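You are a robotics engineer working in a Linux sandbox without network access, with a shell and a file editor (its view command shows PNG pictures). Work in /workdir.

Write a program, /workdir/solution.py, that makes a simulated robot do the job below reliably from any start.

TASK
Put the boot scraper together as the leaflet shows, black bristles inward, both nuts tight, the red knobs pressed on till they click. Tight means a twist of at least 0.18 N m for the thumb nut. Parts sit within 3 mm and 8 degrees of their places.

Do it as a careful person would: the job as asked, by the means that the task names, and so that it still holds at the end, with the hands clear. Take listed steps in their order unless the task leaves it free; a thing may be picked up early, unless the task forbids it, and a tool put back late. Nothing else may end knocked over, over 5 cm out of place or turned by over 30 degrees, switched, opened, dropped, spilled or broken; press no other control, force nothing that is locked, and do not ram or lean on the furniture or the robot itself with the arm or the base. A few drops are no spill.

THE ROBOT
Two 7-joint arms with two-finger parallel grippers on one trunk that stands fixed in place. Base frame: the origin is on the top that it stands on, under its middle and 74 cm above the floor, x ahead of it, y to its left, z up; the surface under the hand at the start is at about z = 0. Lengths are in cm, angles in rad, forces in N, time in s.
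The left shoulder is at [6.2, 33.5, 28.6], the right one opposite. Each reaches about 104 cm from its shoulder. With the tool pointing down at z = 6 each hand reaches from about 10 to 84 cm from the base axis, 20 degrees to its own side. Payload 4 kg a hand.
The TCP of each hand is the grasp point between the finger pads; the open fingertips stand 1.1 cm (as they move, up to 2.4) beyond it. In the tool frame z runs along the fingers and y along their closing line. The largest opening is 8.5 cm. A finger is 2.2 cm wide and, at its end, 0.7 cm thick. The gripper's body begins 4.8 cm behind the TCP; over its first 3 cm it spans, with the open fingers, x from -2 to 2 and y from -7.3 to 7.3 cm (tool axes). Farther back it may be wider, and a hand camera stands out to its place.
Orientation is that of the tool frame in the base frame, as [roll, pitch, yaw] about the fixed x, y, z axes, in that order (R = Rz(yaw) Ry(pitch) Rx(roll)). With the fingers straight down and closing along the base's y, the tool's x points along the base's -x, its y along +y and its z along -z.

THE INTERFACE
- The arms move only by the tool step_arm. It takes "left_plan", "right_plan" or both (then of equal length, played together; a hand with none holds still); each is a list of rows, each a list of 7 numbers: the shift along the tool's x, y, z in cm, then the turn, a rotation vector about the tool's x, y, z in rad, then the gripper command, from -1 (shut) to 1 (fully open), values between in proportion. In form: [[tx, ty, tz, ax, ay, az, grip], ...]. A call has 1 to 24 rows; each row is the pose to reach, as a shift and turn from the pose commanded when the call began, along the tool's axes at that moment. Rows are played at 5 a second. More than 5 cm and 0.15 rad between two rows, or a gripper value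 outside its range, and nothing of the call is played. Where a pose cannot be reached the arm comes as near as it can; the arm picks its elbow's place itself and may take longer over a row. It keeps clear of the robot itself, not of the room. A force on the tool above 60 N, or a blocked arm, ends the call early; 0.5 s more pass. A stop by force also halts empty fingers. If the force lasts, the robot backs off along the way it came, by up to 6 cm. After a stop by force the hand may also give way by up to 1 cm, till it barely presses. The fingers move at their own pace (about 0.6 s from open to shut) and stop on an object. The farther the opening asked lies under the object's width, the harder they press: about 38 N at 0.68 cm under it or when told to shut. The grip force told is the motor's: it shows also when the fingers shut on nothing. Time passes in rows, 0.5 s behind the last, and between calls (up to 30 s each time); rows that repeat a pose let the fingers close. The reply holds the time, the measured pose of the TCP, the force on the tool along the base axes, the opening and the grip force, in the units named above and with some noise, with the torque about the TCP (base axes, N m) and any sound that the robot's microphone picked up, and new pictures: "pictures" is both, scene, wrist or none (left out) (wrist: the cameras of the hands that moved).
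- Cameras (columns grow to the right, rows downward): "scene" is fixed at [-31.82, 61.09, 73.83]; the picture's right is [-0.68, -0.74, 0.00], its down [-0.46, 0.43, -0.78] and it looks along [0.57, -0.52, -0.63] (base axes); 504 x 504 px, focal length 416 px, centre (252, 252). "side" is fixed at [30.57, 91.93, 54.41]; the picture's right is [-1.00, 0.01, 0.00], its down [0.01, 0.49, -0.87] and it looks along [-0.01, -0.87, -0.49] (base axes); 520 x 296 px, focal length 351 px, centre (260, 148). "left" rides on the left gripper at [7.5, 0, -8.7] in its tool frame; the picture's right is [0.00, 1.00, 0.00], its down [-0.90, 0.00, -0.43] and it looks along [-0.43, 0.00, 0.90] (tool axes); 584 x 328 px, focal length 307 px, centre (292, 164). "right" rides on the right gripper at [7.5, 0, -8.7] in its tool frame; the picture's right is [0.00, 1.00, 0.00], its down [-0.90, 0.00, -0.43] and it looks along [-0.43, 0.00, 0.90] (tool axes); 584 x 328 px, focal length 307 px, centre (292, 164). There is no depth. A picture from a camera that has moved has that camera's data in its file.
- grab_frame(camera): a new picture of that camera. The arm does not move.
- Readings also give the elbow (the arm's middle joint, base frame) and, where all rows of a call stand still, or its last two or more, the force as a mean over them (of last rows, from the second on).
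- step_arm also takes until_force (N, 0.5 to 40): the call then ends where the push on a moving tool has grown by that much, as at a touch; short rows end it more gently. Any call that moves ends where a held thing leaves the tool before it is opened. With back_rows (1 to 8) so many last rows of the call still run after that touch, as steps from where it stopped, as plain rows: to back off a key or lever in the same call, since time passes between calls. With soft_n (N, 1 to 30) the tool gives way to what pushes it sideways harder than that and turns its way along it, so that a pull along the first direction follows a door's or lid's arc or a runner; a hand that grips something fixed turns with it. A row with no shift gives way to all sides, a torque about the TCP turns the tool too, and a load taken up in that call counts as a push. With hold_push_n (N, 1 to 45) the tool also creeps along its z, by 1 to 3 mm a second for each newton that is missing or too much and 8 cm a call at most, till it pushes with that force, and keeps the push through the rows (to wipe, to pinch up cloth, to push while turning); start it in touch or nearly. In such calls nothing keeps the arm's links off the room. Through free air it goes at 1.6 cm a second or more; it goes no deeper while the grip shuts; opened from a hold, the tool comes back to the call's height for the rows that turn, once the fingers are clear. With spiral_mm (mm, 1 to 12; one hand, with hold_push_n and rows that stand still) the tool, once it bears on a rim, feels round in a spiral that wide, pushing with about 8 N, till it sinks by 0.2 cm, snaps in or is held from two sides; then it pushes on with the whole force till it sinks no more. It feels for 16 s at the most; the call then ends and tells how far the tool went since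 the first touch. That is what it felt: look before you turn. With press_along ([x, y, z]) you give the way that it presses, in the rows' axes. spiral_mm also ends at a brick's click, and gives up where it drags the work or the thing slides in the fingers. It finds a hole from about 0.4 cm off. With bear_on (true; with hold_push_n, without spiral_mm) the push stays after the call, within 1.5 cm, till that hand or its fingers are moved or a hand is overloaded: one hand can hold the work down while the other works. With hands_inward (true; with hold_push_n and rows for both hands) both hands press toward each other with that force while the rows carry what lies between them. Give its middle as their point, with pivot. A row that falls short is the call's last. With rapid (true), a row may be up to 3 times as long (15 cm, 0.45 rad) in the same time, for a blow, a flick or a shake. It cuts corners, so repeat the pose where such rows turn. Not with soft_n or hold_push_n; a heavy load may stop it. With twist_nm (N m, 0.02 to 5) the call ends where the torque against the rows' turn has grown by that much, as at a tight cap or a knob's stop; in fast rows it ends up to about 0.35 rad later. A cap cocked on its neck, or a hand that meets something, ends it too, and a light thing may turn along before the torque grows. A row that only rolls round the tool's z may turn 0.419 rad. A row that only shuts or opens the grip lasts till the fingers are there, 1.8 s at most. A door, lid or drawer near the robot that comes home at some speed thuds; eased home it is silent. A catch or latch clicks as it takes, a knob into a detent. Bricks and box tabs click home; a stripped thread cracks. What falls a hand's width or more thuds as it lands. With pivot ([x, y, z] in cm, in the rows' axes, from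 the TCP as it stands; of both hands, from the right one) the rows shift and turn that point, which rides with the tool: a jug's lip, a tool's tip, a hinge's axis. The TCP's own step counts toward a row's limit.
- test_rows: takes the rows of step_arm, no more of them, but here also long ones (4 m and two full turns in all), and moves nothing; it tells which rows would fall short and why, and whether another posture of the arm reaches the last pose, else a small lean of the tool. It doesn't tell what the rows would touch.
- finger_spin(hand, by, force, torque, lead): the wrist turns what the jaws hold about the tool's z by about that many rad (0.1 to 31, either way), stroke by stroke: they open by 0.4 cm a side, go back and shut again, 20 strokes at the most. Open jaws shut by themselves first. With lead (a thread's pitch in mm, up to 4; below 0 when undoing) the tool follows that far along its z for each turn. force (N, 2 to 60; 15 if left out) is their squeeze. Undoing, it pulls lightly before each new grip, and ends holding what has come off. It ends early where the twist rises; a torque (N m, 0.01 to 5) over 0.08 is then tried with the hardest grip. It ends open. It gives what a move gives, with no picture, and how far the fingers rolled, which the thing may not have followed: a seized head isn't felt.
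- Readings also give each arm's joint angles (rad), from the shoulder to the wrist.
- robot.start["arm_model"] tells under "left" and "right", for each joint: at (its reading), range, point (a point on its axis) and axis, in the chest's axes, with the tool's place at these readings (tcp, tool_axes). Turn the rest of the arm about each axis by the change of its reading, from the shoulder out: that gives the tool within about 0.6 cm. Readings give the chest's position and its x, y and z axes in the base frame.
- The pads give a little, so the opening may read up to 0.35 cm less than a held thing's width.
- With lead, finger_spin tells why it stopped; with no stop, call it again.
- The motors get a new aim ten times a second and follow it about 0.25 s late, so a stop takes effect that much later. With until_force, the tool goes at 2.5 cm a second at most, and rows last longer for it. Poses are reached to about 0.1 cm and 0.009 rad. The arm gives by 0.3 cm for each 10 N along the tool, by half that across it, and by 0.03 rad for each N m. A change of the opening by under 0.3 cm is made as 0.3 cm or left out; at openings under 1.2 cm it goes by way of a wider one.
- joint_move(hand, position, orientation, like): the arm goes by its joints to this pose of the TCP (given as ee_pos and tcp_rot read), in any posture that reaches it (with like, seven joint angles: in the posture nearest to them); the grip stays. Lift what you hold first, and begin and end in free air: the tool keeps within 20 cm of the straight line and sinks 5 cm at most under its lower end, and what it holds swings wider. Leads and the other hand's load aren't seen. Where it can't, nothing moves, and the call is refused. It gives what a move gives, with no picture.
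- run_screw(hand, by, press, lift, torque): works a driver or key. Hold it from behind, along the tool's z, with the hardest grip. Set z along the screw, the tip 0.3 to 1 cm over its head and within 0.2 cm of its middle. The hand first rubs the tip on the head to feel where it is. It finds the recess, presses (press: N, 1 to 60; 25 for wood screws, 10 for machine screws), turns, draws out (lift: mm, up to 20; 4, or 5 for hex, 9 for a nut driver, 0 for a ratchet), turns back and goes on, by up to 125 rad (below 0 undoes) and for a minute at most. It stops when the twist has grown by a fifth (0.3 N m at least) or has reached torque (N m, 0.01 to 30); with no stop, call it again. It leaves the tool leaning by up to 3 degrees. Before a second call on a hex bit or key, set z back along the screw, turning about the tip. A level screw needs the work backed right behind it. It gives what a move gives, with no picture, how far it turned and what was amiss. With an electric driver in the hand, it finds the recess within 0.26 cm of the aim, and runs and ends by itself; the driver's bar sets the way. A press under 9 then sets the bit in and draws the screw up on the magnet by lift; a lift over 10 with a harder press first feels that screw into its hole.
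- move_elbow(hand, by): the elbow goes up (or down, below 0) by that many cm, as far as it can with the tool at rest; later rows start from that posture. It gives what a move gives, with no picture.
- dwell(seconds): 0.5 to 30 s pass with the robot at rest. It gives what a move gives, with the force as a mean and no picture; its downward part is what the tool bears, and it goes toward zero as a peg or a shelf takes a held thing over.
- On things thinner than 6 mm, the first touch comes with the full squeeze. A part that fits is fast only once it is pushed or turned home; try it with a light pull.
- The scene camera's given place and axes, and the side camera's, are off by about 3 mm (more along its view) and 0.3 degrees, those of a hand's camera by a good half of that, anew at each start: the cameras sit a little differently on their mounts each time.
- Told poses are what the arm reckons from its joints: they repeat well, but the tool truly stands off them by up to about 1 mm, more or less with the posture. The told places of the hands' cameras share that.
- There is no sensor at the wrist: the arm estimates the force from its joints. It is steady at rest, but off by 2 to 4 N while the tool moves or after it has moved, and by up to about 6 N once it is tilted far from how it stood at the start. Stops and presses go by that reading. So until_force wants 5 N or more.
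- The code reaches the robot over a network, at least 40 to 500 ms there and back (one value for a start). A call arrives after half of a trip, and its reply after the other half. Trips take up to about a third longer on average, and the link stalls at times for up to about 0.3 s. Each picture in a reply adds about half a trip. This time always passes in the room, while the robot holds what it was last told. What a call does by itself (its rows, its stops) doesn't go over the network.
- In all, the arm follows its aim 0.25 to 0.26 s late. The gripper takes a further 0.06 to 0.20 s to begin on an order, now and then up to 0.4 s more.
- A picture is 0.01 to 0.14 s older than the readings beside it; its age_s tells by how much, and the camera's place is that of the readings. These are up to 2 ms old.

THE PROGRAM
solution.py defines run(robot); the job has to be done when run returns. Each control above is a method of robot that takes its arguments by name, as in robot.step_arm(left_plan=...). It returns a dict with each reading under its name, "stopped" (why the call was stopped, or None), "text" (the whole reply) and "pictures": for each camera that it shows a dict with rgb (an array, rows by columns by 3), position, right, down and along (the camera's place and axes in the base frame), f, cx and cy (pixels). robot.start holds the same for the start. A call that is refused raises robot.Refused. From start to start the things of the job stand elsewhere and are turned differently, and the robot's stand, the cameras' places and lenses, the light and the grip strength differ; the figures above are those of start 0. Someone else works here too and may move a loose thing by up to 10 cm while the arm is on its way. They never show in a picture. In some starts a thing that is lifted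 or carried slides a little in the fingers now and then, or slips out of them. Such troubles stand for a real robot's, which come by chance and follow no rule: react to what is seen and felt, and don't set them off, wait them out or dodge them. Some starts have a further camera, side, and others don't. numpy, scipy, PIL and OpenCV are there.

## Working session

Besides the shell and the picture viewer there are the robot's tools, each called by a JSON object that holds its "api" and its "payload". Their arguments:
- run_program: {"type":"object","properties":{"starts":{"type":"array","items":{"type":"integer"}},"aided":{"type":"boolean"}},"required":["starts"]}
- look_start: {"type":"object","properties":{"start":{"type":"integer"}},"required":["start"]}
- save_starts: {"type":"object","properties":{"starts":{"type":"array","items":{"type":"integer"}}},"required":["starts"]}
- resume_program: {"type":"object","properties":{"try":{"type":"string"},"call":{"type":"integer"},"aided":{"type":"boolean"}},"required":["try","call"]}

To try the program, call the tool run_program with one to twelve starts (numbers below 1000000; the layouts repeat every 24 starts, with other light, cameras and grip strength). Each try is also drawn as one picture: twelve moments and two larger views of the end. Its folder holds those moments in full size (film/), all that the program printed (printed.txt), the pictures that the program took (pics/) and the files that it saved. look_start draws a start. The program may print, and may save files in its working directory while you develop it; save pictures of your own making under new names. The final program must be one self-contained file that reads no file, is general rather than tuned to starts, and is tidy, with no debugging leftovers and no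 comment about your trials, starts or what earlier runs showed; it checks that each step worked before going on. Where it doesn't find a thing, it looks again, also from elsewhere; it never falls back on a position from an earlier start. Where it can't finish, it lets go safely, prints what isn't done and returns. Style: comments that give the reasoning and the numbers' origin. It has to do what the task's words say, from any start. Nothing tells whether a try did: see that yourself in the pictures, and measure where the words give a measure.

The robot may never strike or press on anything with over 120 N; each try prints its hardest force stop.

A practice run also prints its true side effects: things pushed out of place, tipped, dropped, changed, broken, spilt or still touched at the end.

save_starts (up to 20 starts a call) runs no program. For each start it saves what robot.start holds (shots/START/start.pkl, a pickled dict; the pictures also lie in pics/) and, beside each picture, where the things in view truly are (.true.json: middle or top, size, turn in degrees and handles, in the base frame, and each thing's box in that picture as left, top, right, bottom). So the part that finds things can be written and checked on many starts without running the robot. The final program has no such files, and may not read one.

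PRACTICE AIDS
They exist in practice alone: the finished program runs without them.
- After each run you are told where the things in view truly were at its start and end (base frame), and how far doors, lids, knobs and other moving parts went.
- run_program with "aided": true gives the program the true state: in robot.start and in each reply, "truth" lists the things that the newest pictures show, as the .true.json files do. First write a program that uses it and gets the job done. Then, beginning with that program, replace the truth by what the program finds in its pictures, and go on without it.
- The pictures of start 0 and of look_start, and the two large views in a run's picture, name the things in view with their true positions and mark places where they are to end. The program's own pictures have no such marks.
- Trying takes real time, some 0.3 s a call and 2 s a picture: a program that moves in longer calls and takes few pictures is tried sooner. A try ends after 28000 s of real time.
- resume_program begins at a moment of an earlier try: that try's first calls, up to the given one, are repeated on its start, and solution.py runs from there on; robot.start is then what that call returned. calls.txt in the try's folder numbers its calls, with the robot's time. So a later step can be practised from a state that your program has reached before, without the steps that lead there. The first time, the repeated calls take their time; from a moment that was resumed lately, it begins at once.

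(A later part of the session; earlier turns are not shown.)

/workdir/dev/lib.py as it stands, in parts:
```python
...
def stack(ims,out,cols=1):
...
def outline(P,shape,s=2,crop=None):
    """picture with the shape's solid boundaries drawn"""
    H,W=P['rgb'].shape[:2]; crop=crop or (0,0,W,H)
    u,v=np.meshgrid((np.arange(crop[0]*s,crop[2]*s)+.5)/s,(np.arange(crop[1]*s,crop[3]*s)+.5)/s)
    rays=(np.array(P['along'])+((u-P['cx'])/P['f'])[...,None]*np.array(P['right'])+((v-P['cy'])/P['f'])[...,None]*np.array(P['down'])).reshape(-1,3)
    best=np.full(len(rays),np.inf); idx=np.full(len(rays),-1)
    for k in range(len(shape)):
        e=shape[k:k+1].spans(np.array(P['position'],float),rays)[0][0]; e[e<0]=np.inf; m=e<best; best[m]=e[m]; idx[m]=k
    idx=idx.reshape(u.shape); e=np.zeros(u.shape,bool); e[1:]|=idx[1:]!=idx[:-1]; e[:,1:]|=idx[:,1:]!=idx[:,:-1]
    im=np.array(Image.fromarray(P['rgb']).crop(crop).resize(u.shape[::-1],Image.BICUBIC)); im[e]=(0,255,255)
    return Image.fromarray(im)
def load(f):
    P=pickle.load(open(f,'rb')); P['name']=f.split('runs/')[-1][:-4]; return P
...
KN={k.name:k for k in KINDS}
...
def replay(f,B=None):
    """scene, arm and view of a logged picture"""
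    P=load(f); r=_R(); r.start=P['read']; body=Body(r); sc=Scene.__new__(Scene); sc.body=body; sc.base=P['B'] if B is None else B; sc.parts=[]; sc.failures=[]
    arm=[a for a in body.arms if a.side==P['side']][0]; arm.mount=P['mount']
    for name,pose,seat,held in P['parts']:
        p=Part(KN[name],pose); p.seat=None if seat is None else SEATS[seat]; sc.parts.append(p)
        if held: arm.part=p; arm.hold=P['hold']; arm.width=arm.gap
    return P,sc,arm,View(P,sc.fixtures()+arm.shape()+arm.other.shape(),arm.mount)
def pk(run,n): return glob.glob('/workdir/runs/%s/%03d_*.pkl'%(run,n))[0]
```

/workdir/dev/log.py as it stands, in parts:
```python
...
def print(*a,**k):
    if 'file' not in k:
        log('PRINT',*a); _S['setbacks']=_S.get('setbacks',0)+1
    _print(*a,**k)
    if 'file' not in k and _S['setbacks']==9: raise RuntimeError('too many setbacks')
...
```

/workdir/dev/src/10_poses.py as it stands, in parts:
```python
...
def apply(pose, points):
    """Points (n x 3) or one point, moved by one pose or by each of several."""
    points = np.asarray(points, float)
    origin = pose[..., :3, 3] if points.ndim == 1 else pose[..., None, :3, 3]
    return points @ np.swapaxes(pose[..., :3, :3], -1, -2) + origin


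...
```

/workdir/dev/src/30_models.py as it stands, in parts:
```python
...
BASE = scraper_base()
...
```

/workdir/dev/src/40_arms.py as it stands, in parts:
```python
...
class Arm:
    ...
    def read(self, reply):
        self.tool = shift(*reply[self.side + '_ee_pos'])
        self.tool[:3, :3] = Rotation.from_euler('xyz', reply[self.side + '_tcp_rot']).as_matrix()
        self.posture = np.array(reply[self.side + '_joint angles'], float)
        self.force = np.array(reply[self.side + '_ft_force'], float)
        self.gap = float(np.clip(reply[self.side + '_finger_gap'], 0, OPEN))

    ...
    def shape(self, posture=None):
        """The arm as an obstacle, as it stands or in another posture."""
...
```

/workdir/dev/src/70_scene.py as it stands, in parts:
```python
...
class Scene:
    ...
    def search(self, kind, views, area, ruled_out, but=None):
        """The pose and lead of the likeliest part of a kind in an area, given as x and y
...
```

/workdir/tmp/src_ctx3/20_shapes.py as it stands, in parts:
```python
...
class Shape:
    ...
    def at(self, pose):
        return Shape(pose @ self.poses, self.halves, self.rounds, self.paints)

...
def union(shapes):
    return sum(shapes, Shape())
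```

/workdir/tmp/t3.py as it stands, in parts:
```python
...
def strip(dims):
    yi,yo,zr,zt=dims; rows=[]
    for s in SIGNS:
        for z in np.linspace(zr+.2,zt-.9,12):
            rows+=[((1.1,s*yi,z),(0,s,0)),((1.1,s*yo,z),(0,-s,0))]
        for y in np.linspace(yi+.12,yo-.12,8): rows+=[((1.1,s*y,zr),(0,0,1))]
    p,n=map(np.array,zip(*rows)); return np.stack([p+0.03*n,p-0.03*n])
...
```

```bash
cd /workdir; sed -n 1,60p runs/016_start0/log.txt | cut -c1-210; ls runs/016_start0 | head -5; cat runs/016_start0/printed.txt | tail -30 | cut -c1-250
```

```text
   0.0 survey 
   9.1       joint r 0 {'dq': 0.01} [ 21.97 -60.68  40.03] F [-1.2  0.5  0.2] Mz -0.14 gap 8.50 
  11.1       joint l 0 {'dq': 0.02} [34.12 47.3  33.35] F [-0.1  1.3 -0.4] Mz 0.04 gap 8.50 
  11.1     view 001_survey
  13.7       joint l 0 {'dq': 0.06} [32.03 25.63 33.36] F [-0.6  3.   2.7] Mz 0.18 gap 8.50 
  13.7     view 002_survey
  15.5       joint l 0 {'dq': 0.02} [32.07 15.82 33.24] F [-0.8  1.1  2.3] Mz -0.01 gap 8.50 
  15.5     view 003_survey
  17.9       joint l 0 {'dq': 0.01} [29.91 -4.68 33.28] F [-0.1  1.7  1.7] Mz 0.06 gap 8.50 
  17.9     view 004_survey
  22.8       joint l 0 {'dq': 0.04} [44.49 33.96 37.31] F [-1.6 -0.2 -1. ] Mz 0.0 gap 8.50 
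  27.4       joint l 0 {'dq': 0.24} [22.   60.7  40.03] F [ 0.1  0.2 -0.4] Mz 0.0 gap 8.50 
  29.9       joint r 0 {'dq': 0.01} [ 29.9  -35.82  32.81] F [0.1 0.5 0.7] Mz -0.02 gap 8.50 
  29.9     view 005_survey
  29.9    survey -> base [34.14 10.93  0.  ] missing [0, 0, 0, 0, 0] cpu 10.2
  29.9 examine sole brush at [-4.6 27.4  3.2] tilt 0
  42.3       joint r 0 {'dq': 0.13} [ 21.98 -60.73  39.97] F [-1.2  0.6 -0.3] Mz 0.03 gap 8.50 
  44.9       joint l 0 {'dq': 0.01} [32.53 40.36 17.66] F [0.8 1.  1.9] Mz 0.22 gap 8.50 
  44.9     view 006_examine
  48.5       joint l 0 {'dq': 0.03} [31.12 35.18 17.6 ] F [0.  2.4 2.6] Mz 0.06 gap 8.50 
  48.5     view 007_examine
  48.5    examine -> sole brush at [-5.8 27.1  3.6] tilt 0 err [-1.13 -0.39  0.19] tilt 0/0 cpu 0.9
  48.5 take sole brush left slant 0 open +1.4 hold [-3.    0.    2.97]
  51.0       step_ l 2 {} [31.12 35.18 17.59] F [0.1 2.4 2.8] Mz 0.06 gap 4.52 
  54.0       joint l 0 {'dq': 0.04} [31.23 38.82 11.35] F [-1.1  0.7  2.1] Mz 0.23 gap 4.52 
  54.0     view 008_take
  57.0       step_ l 2 {'until_force': 12} [31.34 38.78  6.76] F [-0.6  0.3  2.6] Mz 0.27 gap 4.52 
  58.6       step_ l 5 {'until_force': 12} [31.26 38.8   4.29] F [-1.7 -1.6  2.4] Mz 0.21 gap 4.52 
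  60.5       step_ l 2 {} [31.25 38.8   4.31] F [-2.3 -1.8  2.6] Mz 0.26 gap 3.20 
  61.6       step_ l 2 {'until_force': 15} [31.3  38.79  5.24] F [-2.4 -0.3 -0.5] Mz 0.05 gap 3.20 
  65.0       step_ l 9 {'until_force': 15} [31.49 38.98 12.24] F [0.4 0.3 1.3] Mz -0.01 gap 3.20 
  65.0     view 009_hand
  65.0    hand: ev 1167/1583 edges 0.38 of 925 key 1.8 shows False slid by [ 1.59  0.02 -3.08] [ -2.45 -34.97   0.53]
  65.0    in hand moved [ 1.72  0.04 -3.19] [ -2.65 -32.45   0.76] err [0.53 0.18 3.25] tilt 35/1
  65.0    fit SETBACK a sole brush won't go onto its seat
  65.0    move SETBACK a sole brush won't go onto its seat
  65.0 PRINT Setback: a sole brush won't go onto its seat.
  65.0 put_down 
  65.0    put_down SETBACK no room to put a sole brush down
  65.0 put_down 
  65.0    put_down SETBACK no room to put a sole brush down
  65.0 put_down 
  65.0    put_down SETBACK no room to put a sole brush down
  70.9       step_ l 24 {'until_force': 8.0} [31.41 38.92  4.31] F [-2.8  1.1  2.3] Mz 0.11 gap 3.20 stopped in row 18 (left hand): the force on the tool changed by as much as was asked; the commanded pose now 
  72.3       step_ l 2 {} [31.49 38.99  4.31] F [-2.2  0.9  2.5] Mz 0.09 gap 4.24 
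  76.2       step_ l 8 {'until_force': 20} [31.45 38.95 12.21] F [-0.3 -0.1  1.1] Mz -0.11 gap 4.24 
  76.2 survey 
  78.8       joint l 0 {'dq': 0.02} [26.57 44.83 33.3 ] F [-1.6  0.5  0.8] Mz 0.02 gap 4.24 
  78.8     view 010_survey
  80.5       joint l 0 {'dq': 0.01} [26.49 34.94 32.75] F [0.  1.9 1.6] Mz -0.01 gap 4.24 
  80.5     view 011_survey
  82.6       joint l 0 {'dq': 0.01} [30.01 18.01 32.78] F [ 0.8 -0.2  1. ] Mz 0.12 gap 4.24 
  82.6     view 012_survey
  85.0       joint l 0 {'dq': 0.02} [26.52  1.02 31.63] F [-2.4  1.6  1.5] Mz 0.2 gap 4.24 
  85.0     view 013_survey
  87.9       joint l 0 {'dq': 0.1} [41.92 32.86 35.51] F [-2.4 -0.6  0.6] Mz 0.21 gap 4.24 
  90.5       joint l 0 {'dq': 0.31} [21.99 60.73 40.01] F [-1.7  1.  -0.5] Mz 0.11 gap 4.24 
  92.5       joint r 0 {'dq': 0.01} [ 30.54 -34.11  33.16] F [-0.7 -1.1  0.9] Mz 0.03 gap 8.50 
  92.5     view 014_survey
  92.5    survey -> base [34.   10.82  0.  ] missing [0, 0, 0, 0, 0] cpu 10.1
001_survey.pkl
002_survey.pkl
003_survey.pkl
004_survey.pkl
005_survey.pkl
Setback: a sole brush won't go onto its seat.
Setback: no clear way for the left arm.
Setback: a sole brush slipped from the fingers.
Setback: the fingers didn't shut on the sole brush.
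Setback: a sole brush slipped from the fingers.
Setback: a sole brush slipped from the fingers.
Setback: a side brush slipped from the fingers.
Setback: a red knob slipped from the fingers.
The boot scraper is put together.
Traceback (most recent call last):
  File "solution.py", line 2171, in run
    try: _run(robot)
         ~~~~^^^^^^^
  File "solution.py", line 2083, in run
    print('Not done: %s.' % ', '.join(left) if left else 'The boot scraper is put together.')
    ~~~~~^^^^^^^^^^^^^^^^^^^^^^^^^^^^^^^^^^^^^^^^^^^^^^^^^^^^^^^^^^^^^^^^^^^^^^^^^^^^^^^^^^^^
  File "solution.py", line 2165, in print
    if 'file' not in k and _S['setbacks']==9: raise RuntimeError('too many setbacks')
                                              ^^^^^^^^^^^^^^^^^^^^^^^^^^^^^^^^^^^^^^^
RuntimeError: too many setbacks

sim 2493 real 3100
```

```bash
cd /workdir; cat > tmp/a1.py <<'E'
exec(open('/workdir/dev/lib.py').read())
ims=[]
for n in (6,7,8,9):
    P,sc,arm,v=replay(pk('016_start0',n))
    P2=load(pk('016_start0',max(n,8)))
    sh=union(KN[a].shape.at(p) for a,p,_,_ in P2['parts'] if a=='sole brush')
    ims.append(outline(P,sh,s=1.5))
    print(n,[(t['name'],t['centre'],t['yaw'],t['tilt']) for t in P['truth'] if 'sole' in t['name']])
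    print([ (apply(p,(0,0,2.2)).round(2), np.degrees(np.arctan2(p[1,0],p[0,0])).round(1)) for a,p,_,_ in P['parts'] if a=='sole brush'])
stack(ims,'tmp/o.png',2)
E
sed -i 's/np.arange(crop\[0\]\*s,crop\[2\]\*s)/np.arange(int(crop[0]*s),int(crop[2]*s))/; s/np.arange(crop\[1\]\*s,crop\[3\]\*s)/np.arange(int(crop[1]*s),int(crop[3]*s))/' dev/lib.py; python3 tmp/a1.py
```

```text
6 [('sole brush', [29.5, 38.4, 3.4], 104.0, 0), ('sole brush', [13.7, 33.9, 1.6], -174.0, 92), ('sole brush', [27.0, 46.0, 3.4], -90.0, 0)]
[(array([29.6 , 38.35,  3.18]), np.float64(13.8)), (array([27.16, 45.88,  3.36]), np.float64(0.2)), (array([13.91, 33.86,  1.8 ]), np.float64(94.2))]
7 [('sole brush', [29.5, 38.4, 3.4], 104.0, 0), ('sole brush', [13.7, 33.9, 1.6], -174.0, 92), ('sole brush', [27.0, 46.0, 3.4], -90.0, 0)]
[(array([29.6 , 38.35,  3.18]), np.float64(13.8)), (array([27.16, 45.88,  3.36]), np.float64(0.2)), (array([13.91, 33.86,  1.8 ]), np.float64(94.2))]
8 [('sole brush', [29.5, 38.4, 3.4], 104.0, 0), ('sole brush', [13.7, 33.9, 1.6], -174.0, 92), ('sole brush', [27.0, 46.0, 3.4], -90.0, 0)]
[(array([28.37, 38.01,  3.59]), np.float64(14.1)), (array([27.03, 45.98,  3.31]), np.float64(-0.1)), (array([13.83, 33.81,  1.72]), np.float64(94.4))]
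9 [('sole brush', [29.8, 38.5, 11.4], 104.0, 1), ('sole brush', [13.7, 33.9, 1.6], -174.0, 92), ('sole brush', [27.0, 46.0, 3.4], -90.0, 0)]
[(array([28.53, 38.24, 11.53]), np.float64(-166.2)), (array([27.04, 45.92,  3.29]), np.float64(0.2)), (array([13.83, 33.81,  1.72]), np.float64(94.4))]
```

View /workdir/tmp/o.png

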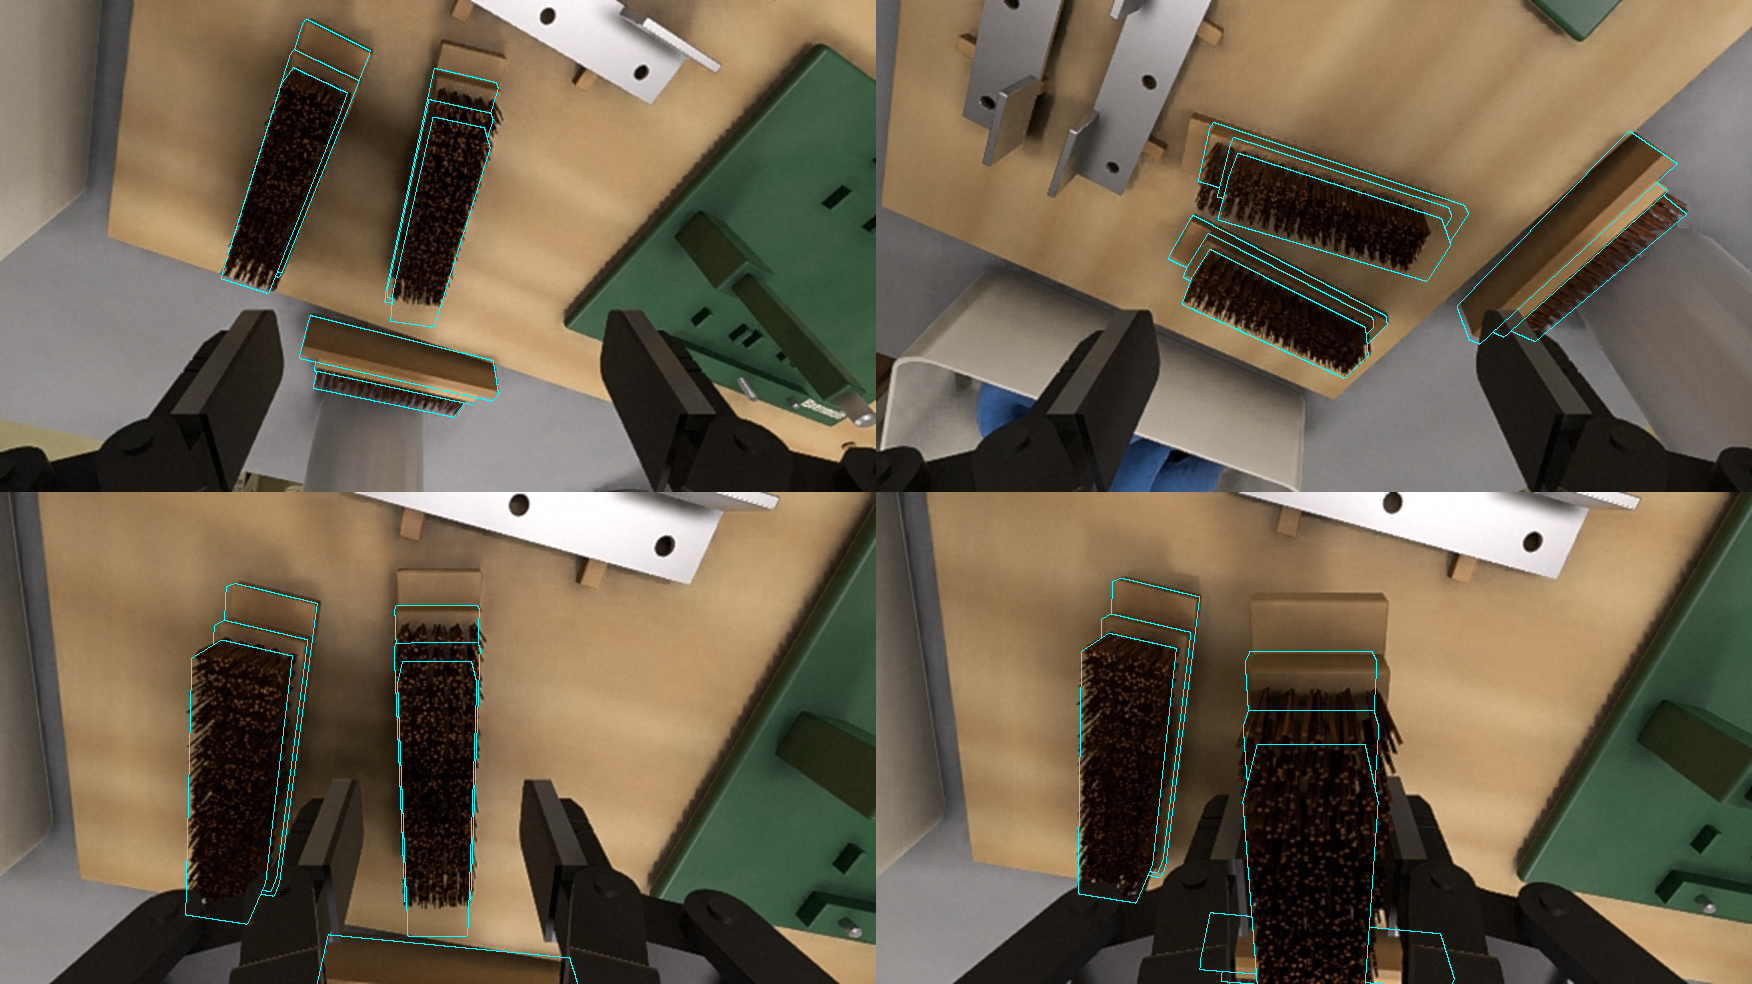

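```bash
cd /workdir; for s in 0 4 5 6 1 22; do echo == $s; grep "examine ->" runs/016_start$s/log.txt | awk '{ $1=""; print }' | sed 's/examine -> //; s/cpu.*//' | python3 -c "
import sys,re,numpy as np
for l in sys.stdin:
    m=re.search(r'err \[(.*?)\] tilt (\d+)/(\d+)',l)
    if not m: print(l.strip()); continue
    e=np.array(m.group(1).split(),float)
    if np.abs(e).max()>0.22 or abs(int(m.group(2))-int(m.group(3)))>4: print(l.strip())
"; done
```

```text
== 0
sole brush at [-5.8 27.1 3.6] tilt 0 err [-1.13 -0.39 0.19] tilt 0/0
sole brush at [-4.2 27.7 3.7] tilt 3 err [0.03 0.03 0.28] tilt 3/0
side brush at [ -2.9 -26.1 2.8] tilt 180 err [-0.01 -0.05 -0.09] tilt 180/0
side brush at [ -2.9 -26.1 2.8] tilt 180 err [-0.04 0.01 -0.07] tilt 180/0
== 4
side brush at [ 14.1 -37.1 2.9] tilt 180 err [-0.03 0.08 -0.03] tilt 180/0
side brush at [ -1.6 -40.9 2.9] tilt 180 err [ 0.01 -0.01 -0.02] tilt 180/0
side brush at [ 6.3 -27. 2.8] tilt 180 err [ 0. 0.05 -0.06] tilt 180/0
side brush at [ 10.2 -23.1 2.9] tilt 180 err [-0.05 0.08 -0.02] tilt 180/0
== 5
sole brush at [-7. 35.4 4.1] tilt 7 err [-0.04 0.46 0.7 ] tilt 7/0
sole brush at [-16.1 2.1 3.7] tilt 3 err [-0.1 -0.02 0.28] tilt 3/0
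side brush at [ 13.8 -42.5 2.8] tilt 180 err [ 0.01 0.02 -0.07] tilt 180/0
== 6
side brush at [ 18.3 -31.7 2.6] tilt 167 err [-0.02 0.14 -0.02] tilt 167/13
side brush at [ 13.7 -45.1 2.6] tilt 166 err [ 0. 0.05 -0.06] tilt 166/14
== 1
sole brush at [-16.8 5.7 3.7] tilt 5 err [-0.13 -0.05 0.28] tilt 5/0
sole brush at [-9.1 33.1 3.7] tilt 2 err [-0.19 -0.12 0.29] tilt 2/0
sole brush at [ 0. -4.9 5.7] tilt 26 err [ 0.08 -0.08 0.3 ] tilt 26/14
sole brush at [ 0.2 -4.7 6.1] tilt 26 err [ 0.3 -0.22 0.68] tilt 26/14
sole brush at [ 0.1 -4.9 5.7] tilt 26 err [ 0.1 -0.11 0.37] tilt 26/14
sole brush at [0.1 5.2 5.7] tilt 1 err [0.01 0. 0.61] tilt 1/4
side brush at [ -3.1 -27.9 2.9] tilt 180 err [-0.03 -0.03 -0. ] tilt 180/0
side brush at [ 7. -39.6 2.9] tilt 180 err [ 0.01 0.02 -0. ] tilt 180/0
side brush at [ 2.8 -27.1 2.8] tilt 180 err [ 0. 0.02 -0.06] tilt 180/0
== 22
sole brush at [ 0.8 -5. 5. ] tilt 3 err [0.1 0.18 0.38] tilt 3/0
sole brush at [ 1. -5.1 5.6] tilt 1 err [0.11 0.15 0.51] tilt 1/4
sole brush at [0.5 3.5 3.7] tilt 0 err [ 1.02 -0.73 -1.84] tilt 0/8
```

```bash
cd /workdir; sed -n 160,172p runs/016_start0/log.txt | cut -c1-250; echo; sed -n 215,234p runs/016_start0/log.txt | cut -c1-220;  echo; sed -n 315,334p runs/016_start0/log.txt | cut -c1-220
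```

```text
 224.0       step_ l 5 {'until_force': 12} [12.97 40.28  4.26] F [-0.4 -1.9  2.9] Mz 0.13 gap 5.80 
 225.7       step_ l 2 {} [12.97 40.29  4.28] F [-0.3 -1.5  2.9] Mz 0.11 gap 4.40 
 226.8       step_ l 2 {'until_force': 15} [13.03 40.28  5.3 ] F [-0.3 -2.7  1.7] Mz 0.25 gap 4.40 
 230.2       step_ l 9 {'until_force': 15} [12.3  45.62  9.81] F [-0.9 -4.4  0.2] Mz 0.44 gap 4.40 
 230.2     view 034_hand
 230.2    hand: ev 2255/2310 edges 0.77 of 1104 key 2.0 shows True slid by [-0.31 -0.05  0.28] [ 0.06 -0.47 -0.15]
 230.2    in hand moved [-0.13 -0.01 -0.01] [ 0.32 -3.38  0.07] err [-0.06  0.04  0.29] tilt 92/92
 230.2 put_down 
 230.2    put_down SETBACK no clear way for the left arm
 230.2    move SETBACK no clear way for the left arm
 230.2 PRINT Setback: no clear way for the left arm.
 230.2 put_down 
 236.0       joint l 0 {'dq': 0.04} [ 2.32 51.81 30.29] F [-2.1  0.3  1.2] Mz 0.16 gap 4.40 

 304.4    examine -> sole brush at [-28.1  34.2   1.6] tilt 92 err [ 0.02 -0.07  0.01] tilt 92/92 cpu 0.6
 304.4 take sole brush left slant 35 open +1.4 hold [-4.25  3.    2.18]
 310.6       step_ l 2 {} [12.24 45.24 15.15] F [-1.9  0.7  1.4] Mz 0.08 gap 5.80 
 315.3       joint l 0 {'dq': 0.02} [-1.36 48.95 10.31] F [-1.3  0.1  1.2] Mz 0.25 gap 5.80 
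 315.3     view 046_take
 318.2       step_ l 2 {'until_force': 12} [ 0.93 47.55  6.63] F [-2.  -0.3  1.6] Mz 0.36 gap 5.80 
 319.8       step_ l 5 {'until_force': 12} [ 2.18 46.99  4.49] F [-1.6  0.1  1.6] Mz 0.33 gap 5.80 
 321.8       step_ l 2 {} [ 2.16 46.98  4.52] F [-1.5  0.1  1.3] Mz 0.31 gap 4.40 
 322.8       step_ l 2 {'until_force': 15} [ 2.21 46.92  5.59] F [-3.   0.   0.3] Mz 0.37 gap 4.40 
 326.3       step_ l 9 {'until_force': 15} [-1.47 48.74 11.37] F [-2.8  1.1 -0.4] Mz 0.04 gap 4.40 
 326.3     view 047_hand
 326.3    hand: ev 3081/3077 edges 0.89 of 1205 key 1.7 shows True slid by [-0.    0.    0.01] [-0.05  0.02 -0.03]
 326.3    in hand moved [0.02 0.05 0.05] [ 0.26  0.01 -0.  ] err [-0.05 -0.09 -0.04] tilt 93/92
 326.3 put_down 
 330.3       joint l 0 {'dq': 0.03} [-16.09  55.35  39.74] F [-1.4  0.4 -0.4] Mz 0.03 gap 4.40 
 336.1       joint l 0 {'dq': 0.01} [29.22 46.44 21.81] F [-2.  -2.5  1.6] Mz -0.36 gap 0.00 heard: thud | stopped (left hand): the held thing left the tool; the commanded pose is now the measured one
 336.1    put_down SETBACK a sole brush slipped from the fingers
 336.1    move SETBACK a sole brush slipped from the fingers
 336.1 PRINT Setback: a sole brush slipped from the fingers.
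 339.3       joint l 0 {'dq': 0.04} [38.94  9.3  15.56] F [0.8 2.3 0.2] Mz 0.15 gap 0.00 

 473.7    put_down ->  cpu 0.5
 473.7 examine sole brush at [-9.  30.   3.4] tilt 0
 475.9       joint l 0 {'dq': 0.01} [30.32 44.43 16.85] F [-2.1 -1.4  2.1] Mz 0.0 gap 5.32 
 475.9     view 065_examine
 478.5       joint l 0 {'dq': 0.02} [28.65 35.39 16.81] F [-0.7  0.6  1.5] Mz -0.13 gap 5.32 
 478.5     view 066_examine
 478.5    examine -> sole brush at [-11.3  31.5   2.7] tilt 90 err [-0.02 -0.03 -0.05] tilt 90/90 cpu 0.6
 478.5 take sole brush left slant 20 open +1.4 hold [-3.75  3.01  2.18]
 485.4       step_ l 2 {} [28.65 35.41 16.81] F [-0.7  0.7  1.4] Mz -0.14 gap 5.80 
 488.6       joint l 0 {'dq': 0.02} [25.81 47.61 12.32] F [-0.9 -1.8  1.6] Mz 0.1 gap 5.80 
 488.6     view 067_take
 491.4       step_ l 2 {'until_force': 12} [24.88 46.31  8.1 ] F [-2.4  0.4  3.3] Mz 0.19 gap 5.80 
 493.1       step_ l 5 {'until_force': 12} [24.57 45.53  5.76] F [-3.  -1.   2.8] Mz 0.24 gap 5.80 
 494.5       step_ l 2 {} [24.58 45.57  5.77] F [-1.7 -1.   2.4] Mz 0.09 gap 0.00 
 496.1       step_ l 2 {} [24.58 45.56  5.77] F [-1.7 -0.9  2.3] Mz 0.1 gap 5.84 
 497.1       step_ l 2 {} [25.72 47.68 12.37] F [-1.7 -1.1  2. ] Mz 0.07 gap 5.84 
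 497.1    take SETBACK the fingers didn't shut on the sole brush
 497.1    move SETBACK the fingers didn't shut on the sole brush
 497.1 PRINT Setback: the fingers didn't shut on the sole brush.
 502.6       joint l 0 {'dq': 0.04} [38.95 11.96 20.51] F [-1.1  0.1  1.8] Mz 0.1 gap 5.84 
```

```bash
cd /workdir; cat > tmp/a2.py <<'E'
exec(open('/workdir/dev/lib.py').read())
run=sys.argv[1]; ns=list(map(int,sys.argv[2:])); ims=[]
for n in ns:
    P,sc,arm,v=replay(pk(run,n))
    sh=union(KN[a].shape.at(p) for a,p,_,_ in P['parts'])+BASE.at(P['B'])
    I=outline(P,sh,s=1.5); ImageDraw.Draw(I).text((2,2),P['name'],fill=(255,255,0)); ims.append(I)
stack(ims,'tmp/o.png',2)
E
python3 tmp/a2.py 016_start0 64 66 67 68; sed -n 296,316p runs/016_start0/log.txt | cut -c1-200; python3 - <<'E'
exec(open('/workdir/dev/lib.py').read())
for n in (65,66,67,68,69,70):
    P=load(pk('016_start0',n)); print(n,[(t['centre'],t['yaw'],t['tilt']) for t in P['truth'] if 'sole' in t['name']])
E
```

```text
 439.0    examine -> sole brush at [-8.7 30.   2.8] tilt 90 err [ 0.07 -0.03  0.01] tilt 90/90 cpu 0.8
 439.0 take sole brush left slant 20 open +1.4 hold [-3.75  3.01  2.18]
 445.6       step_ l 2 {} [31.69 35.49 16.77] F [-1.   1.7  1.1] Mz 0.06 gap 5.80 
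 450.2       joint l 0 {'dq': 0.02} [25.32 46.86 12.36] F [0.  0.1 1.8] Mz -0.01 gap 5.80 
 450.2     view 063_take
 453.0       step_ l 2 {'until_force': 12} [25.27 45.39  8.23] F [ 0.2 -1.   2.6] Mz 0.2 gap 5.80 
 454.7       step_ l 5 {'until_force': 12} [25.21 44.53  5.87] F [ 0.7 -0.9  2.8] Mz 0.13 gap 5.80 
 456.4       step_ l 2 {} [25.17 44.53  5.86] F [ 0.3 -0.5  3.8] Mz 0.09 gap 4.40 
 457.4       step_ l 2 {'until_force': 15} [25.27 44.55  6.88] F [-1.2  0.8 -0.1] Mz 0.05 gap 4.40 
 460.9       step_ l 9 {'until_force': 15} [25.16 46.87 13.47] F [-0.6  0.8 -0.4] Mz 0.02 gap 4.40 
 460.9     view 064_hand
 460.9    hand: ev 2024/1958 edges 0.88 of 1160 key 2.1 shows True slid by [-0.02 -0.05 -0.01] [1.7  1.01 0.78]
 460.9    in hand moved [ 0.12 -0.02 -0.01] [ 0.5   0.57 -0.16] err [-0.01 -0.07  0.08] tilt 91/92
 460.9 put_down 
 465.7       joint l 0 {'dq': 0.03} [28.96 42.96  9.78] F [-0.9 -1.4  3.6] Mz -0.3 gap 4.40 
 467.7       step_ l 3 {'until_force': 8.0} [28.92 42.96  6.8 ] F [-1.9 -1.6  1.1] Mz -0.33 gap 4.40 
 469.8       step_ l 7 {'until_force': 5} [28.94 42.97  5.9 ] F [-0.4 -1.5  2.6] Mz -0.29 gap 4.40 stopped in row 7 (left hand): the force on the tool changed by as much as was asked; the commanded po
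 471.1       step_ l 2 {} [28.95 42.97  5.89] F [-0.2 -1.2  3.1] Mz -0.23 gap 5.32 
 473.7       step_ l 9 {'until_force': 20} [32.96 42.62  8.92] F [-0.9  0.   1.1] Mz -0.36 gap 5.32 
 473.7    put_down ->  cpu 0.5
 473.7 examine sole brush at [-9.  30.   3.4] tilt 0
65 [([34.1, 5.9, 4.6], -90.0, 0), ([22.7, 42.3, 2.8], 145.0, 90), ([34.0, 11.0, 4.6], -90.0, 0)]
66 [([34.1, 5.9, 4.6], -90.0, 0), ([22.7, 42.3, 2.8], 145.0, 90), ([34.0, 11.0, 4.6], -90.0, 0)]
67 [([34.1, 5.9, 4.6], -90.0, 0), ([22.7, 42.3, 2.8], 145.0, 90), ([34.0, 11.0, 4.6], -90.0, 0)]
68 [([34.1, 5.9, 4.6], -90.0, 0), ([32.0, 40.4, 2.8], 128.0, 90), ([34.0, 11.0, 4.6], -90.0, 0)]
69 [([34.1, 5.9, 4.6], -90.0, 0), ([32.0, 40.4, 2.8], 128.0, 90), ([34.0, 11.0, 4.6], -90.0, 0)]
70 [([34.1, 5.9, 4.6], -90.0, 0), ([32.0, 40.4, 2.8], 128.0, 90), ([34.0, 11.0, 4.6], -90.0, 0)]
```

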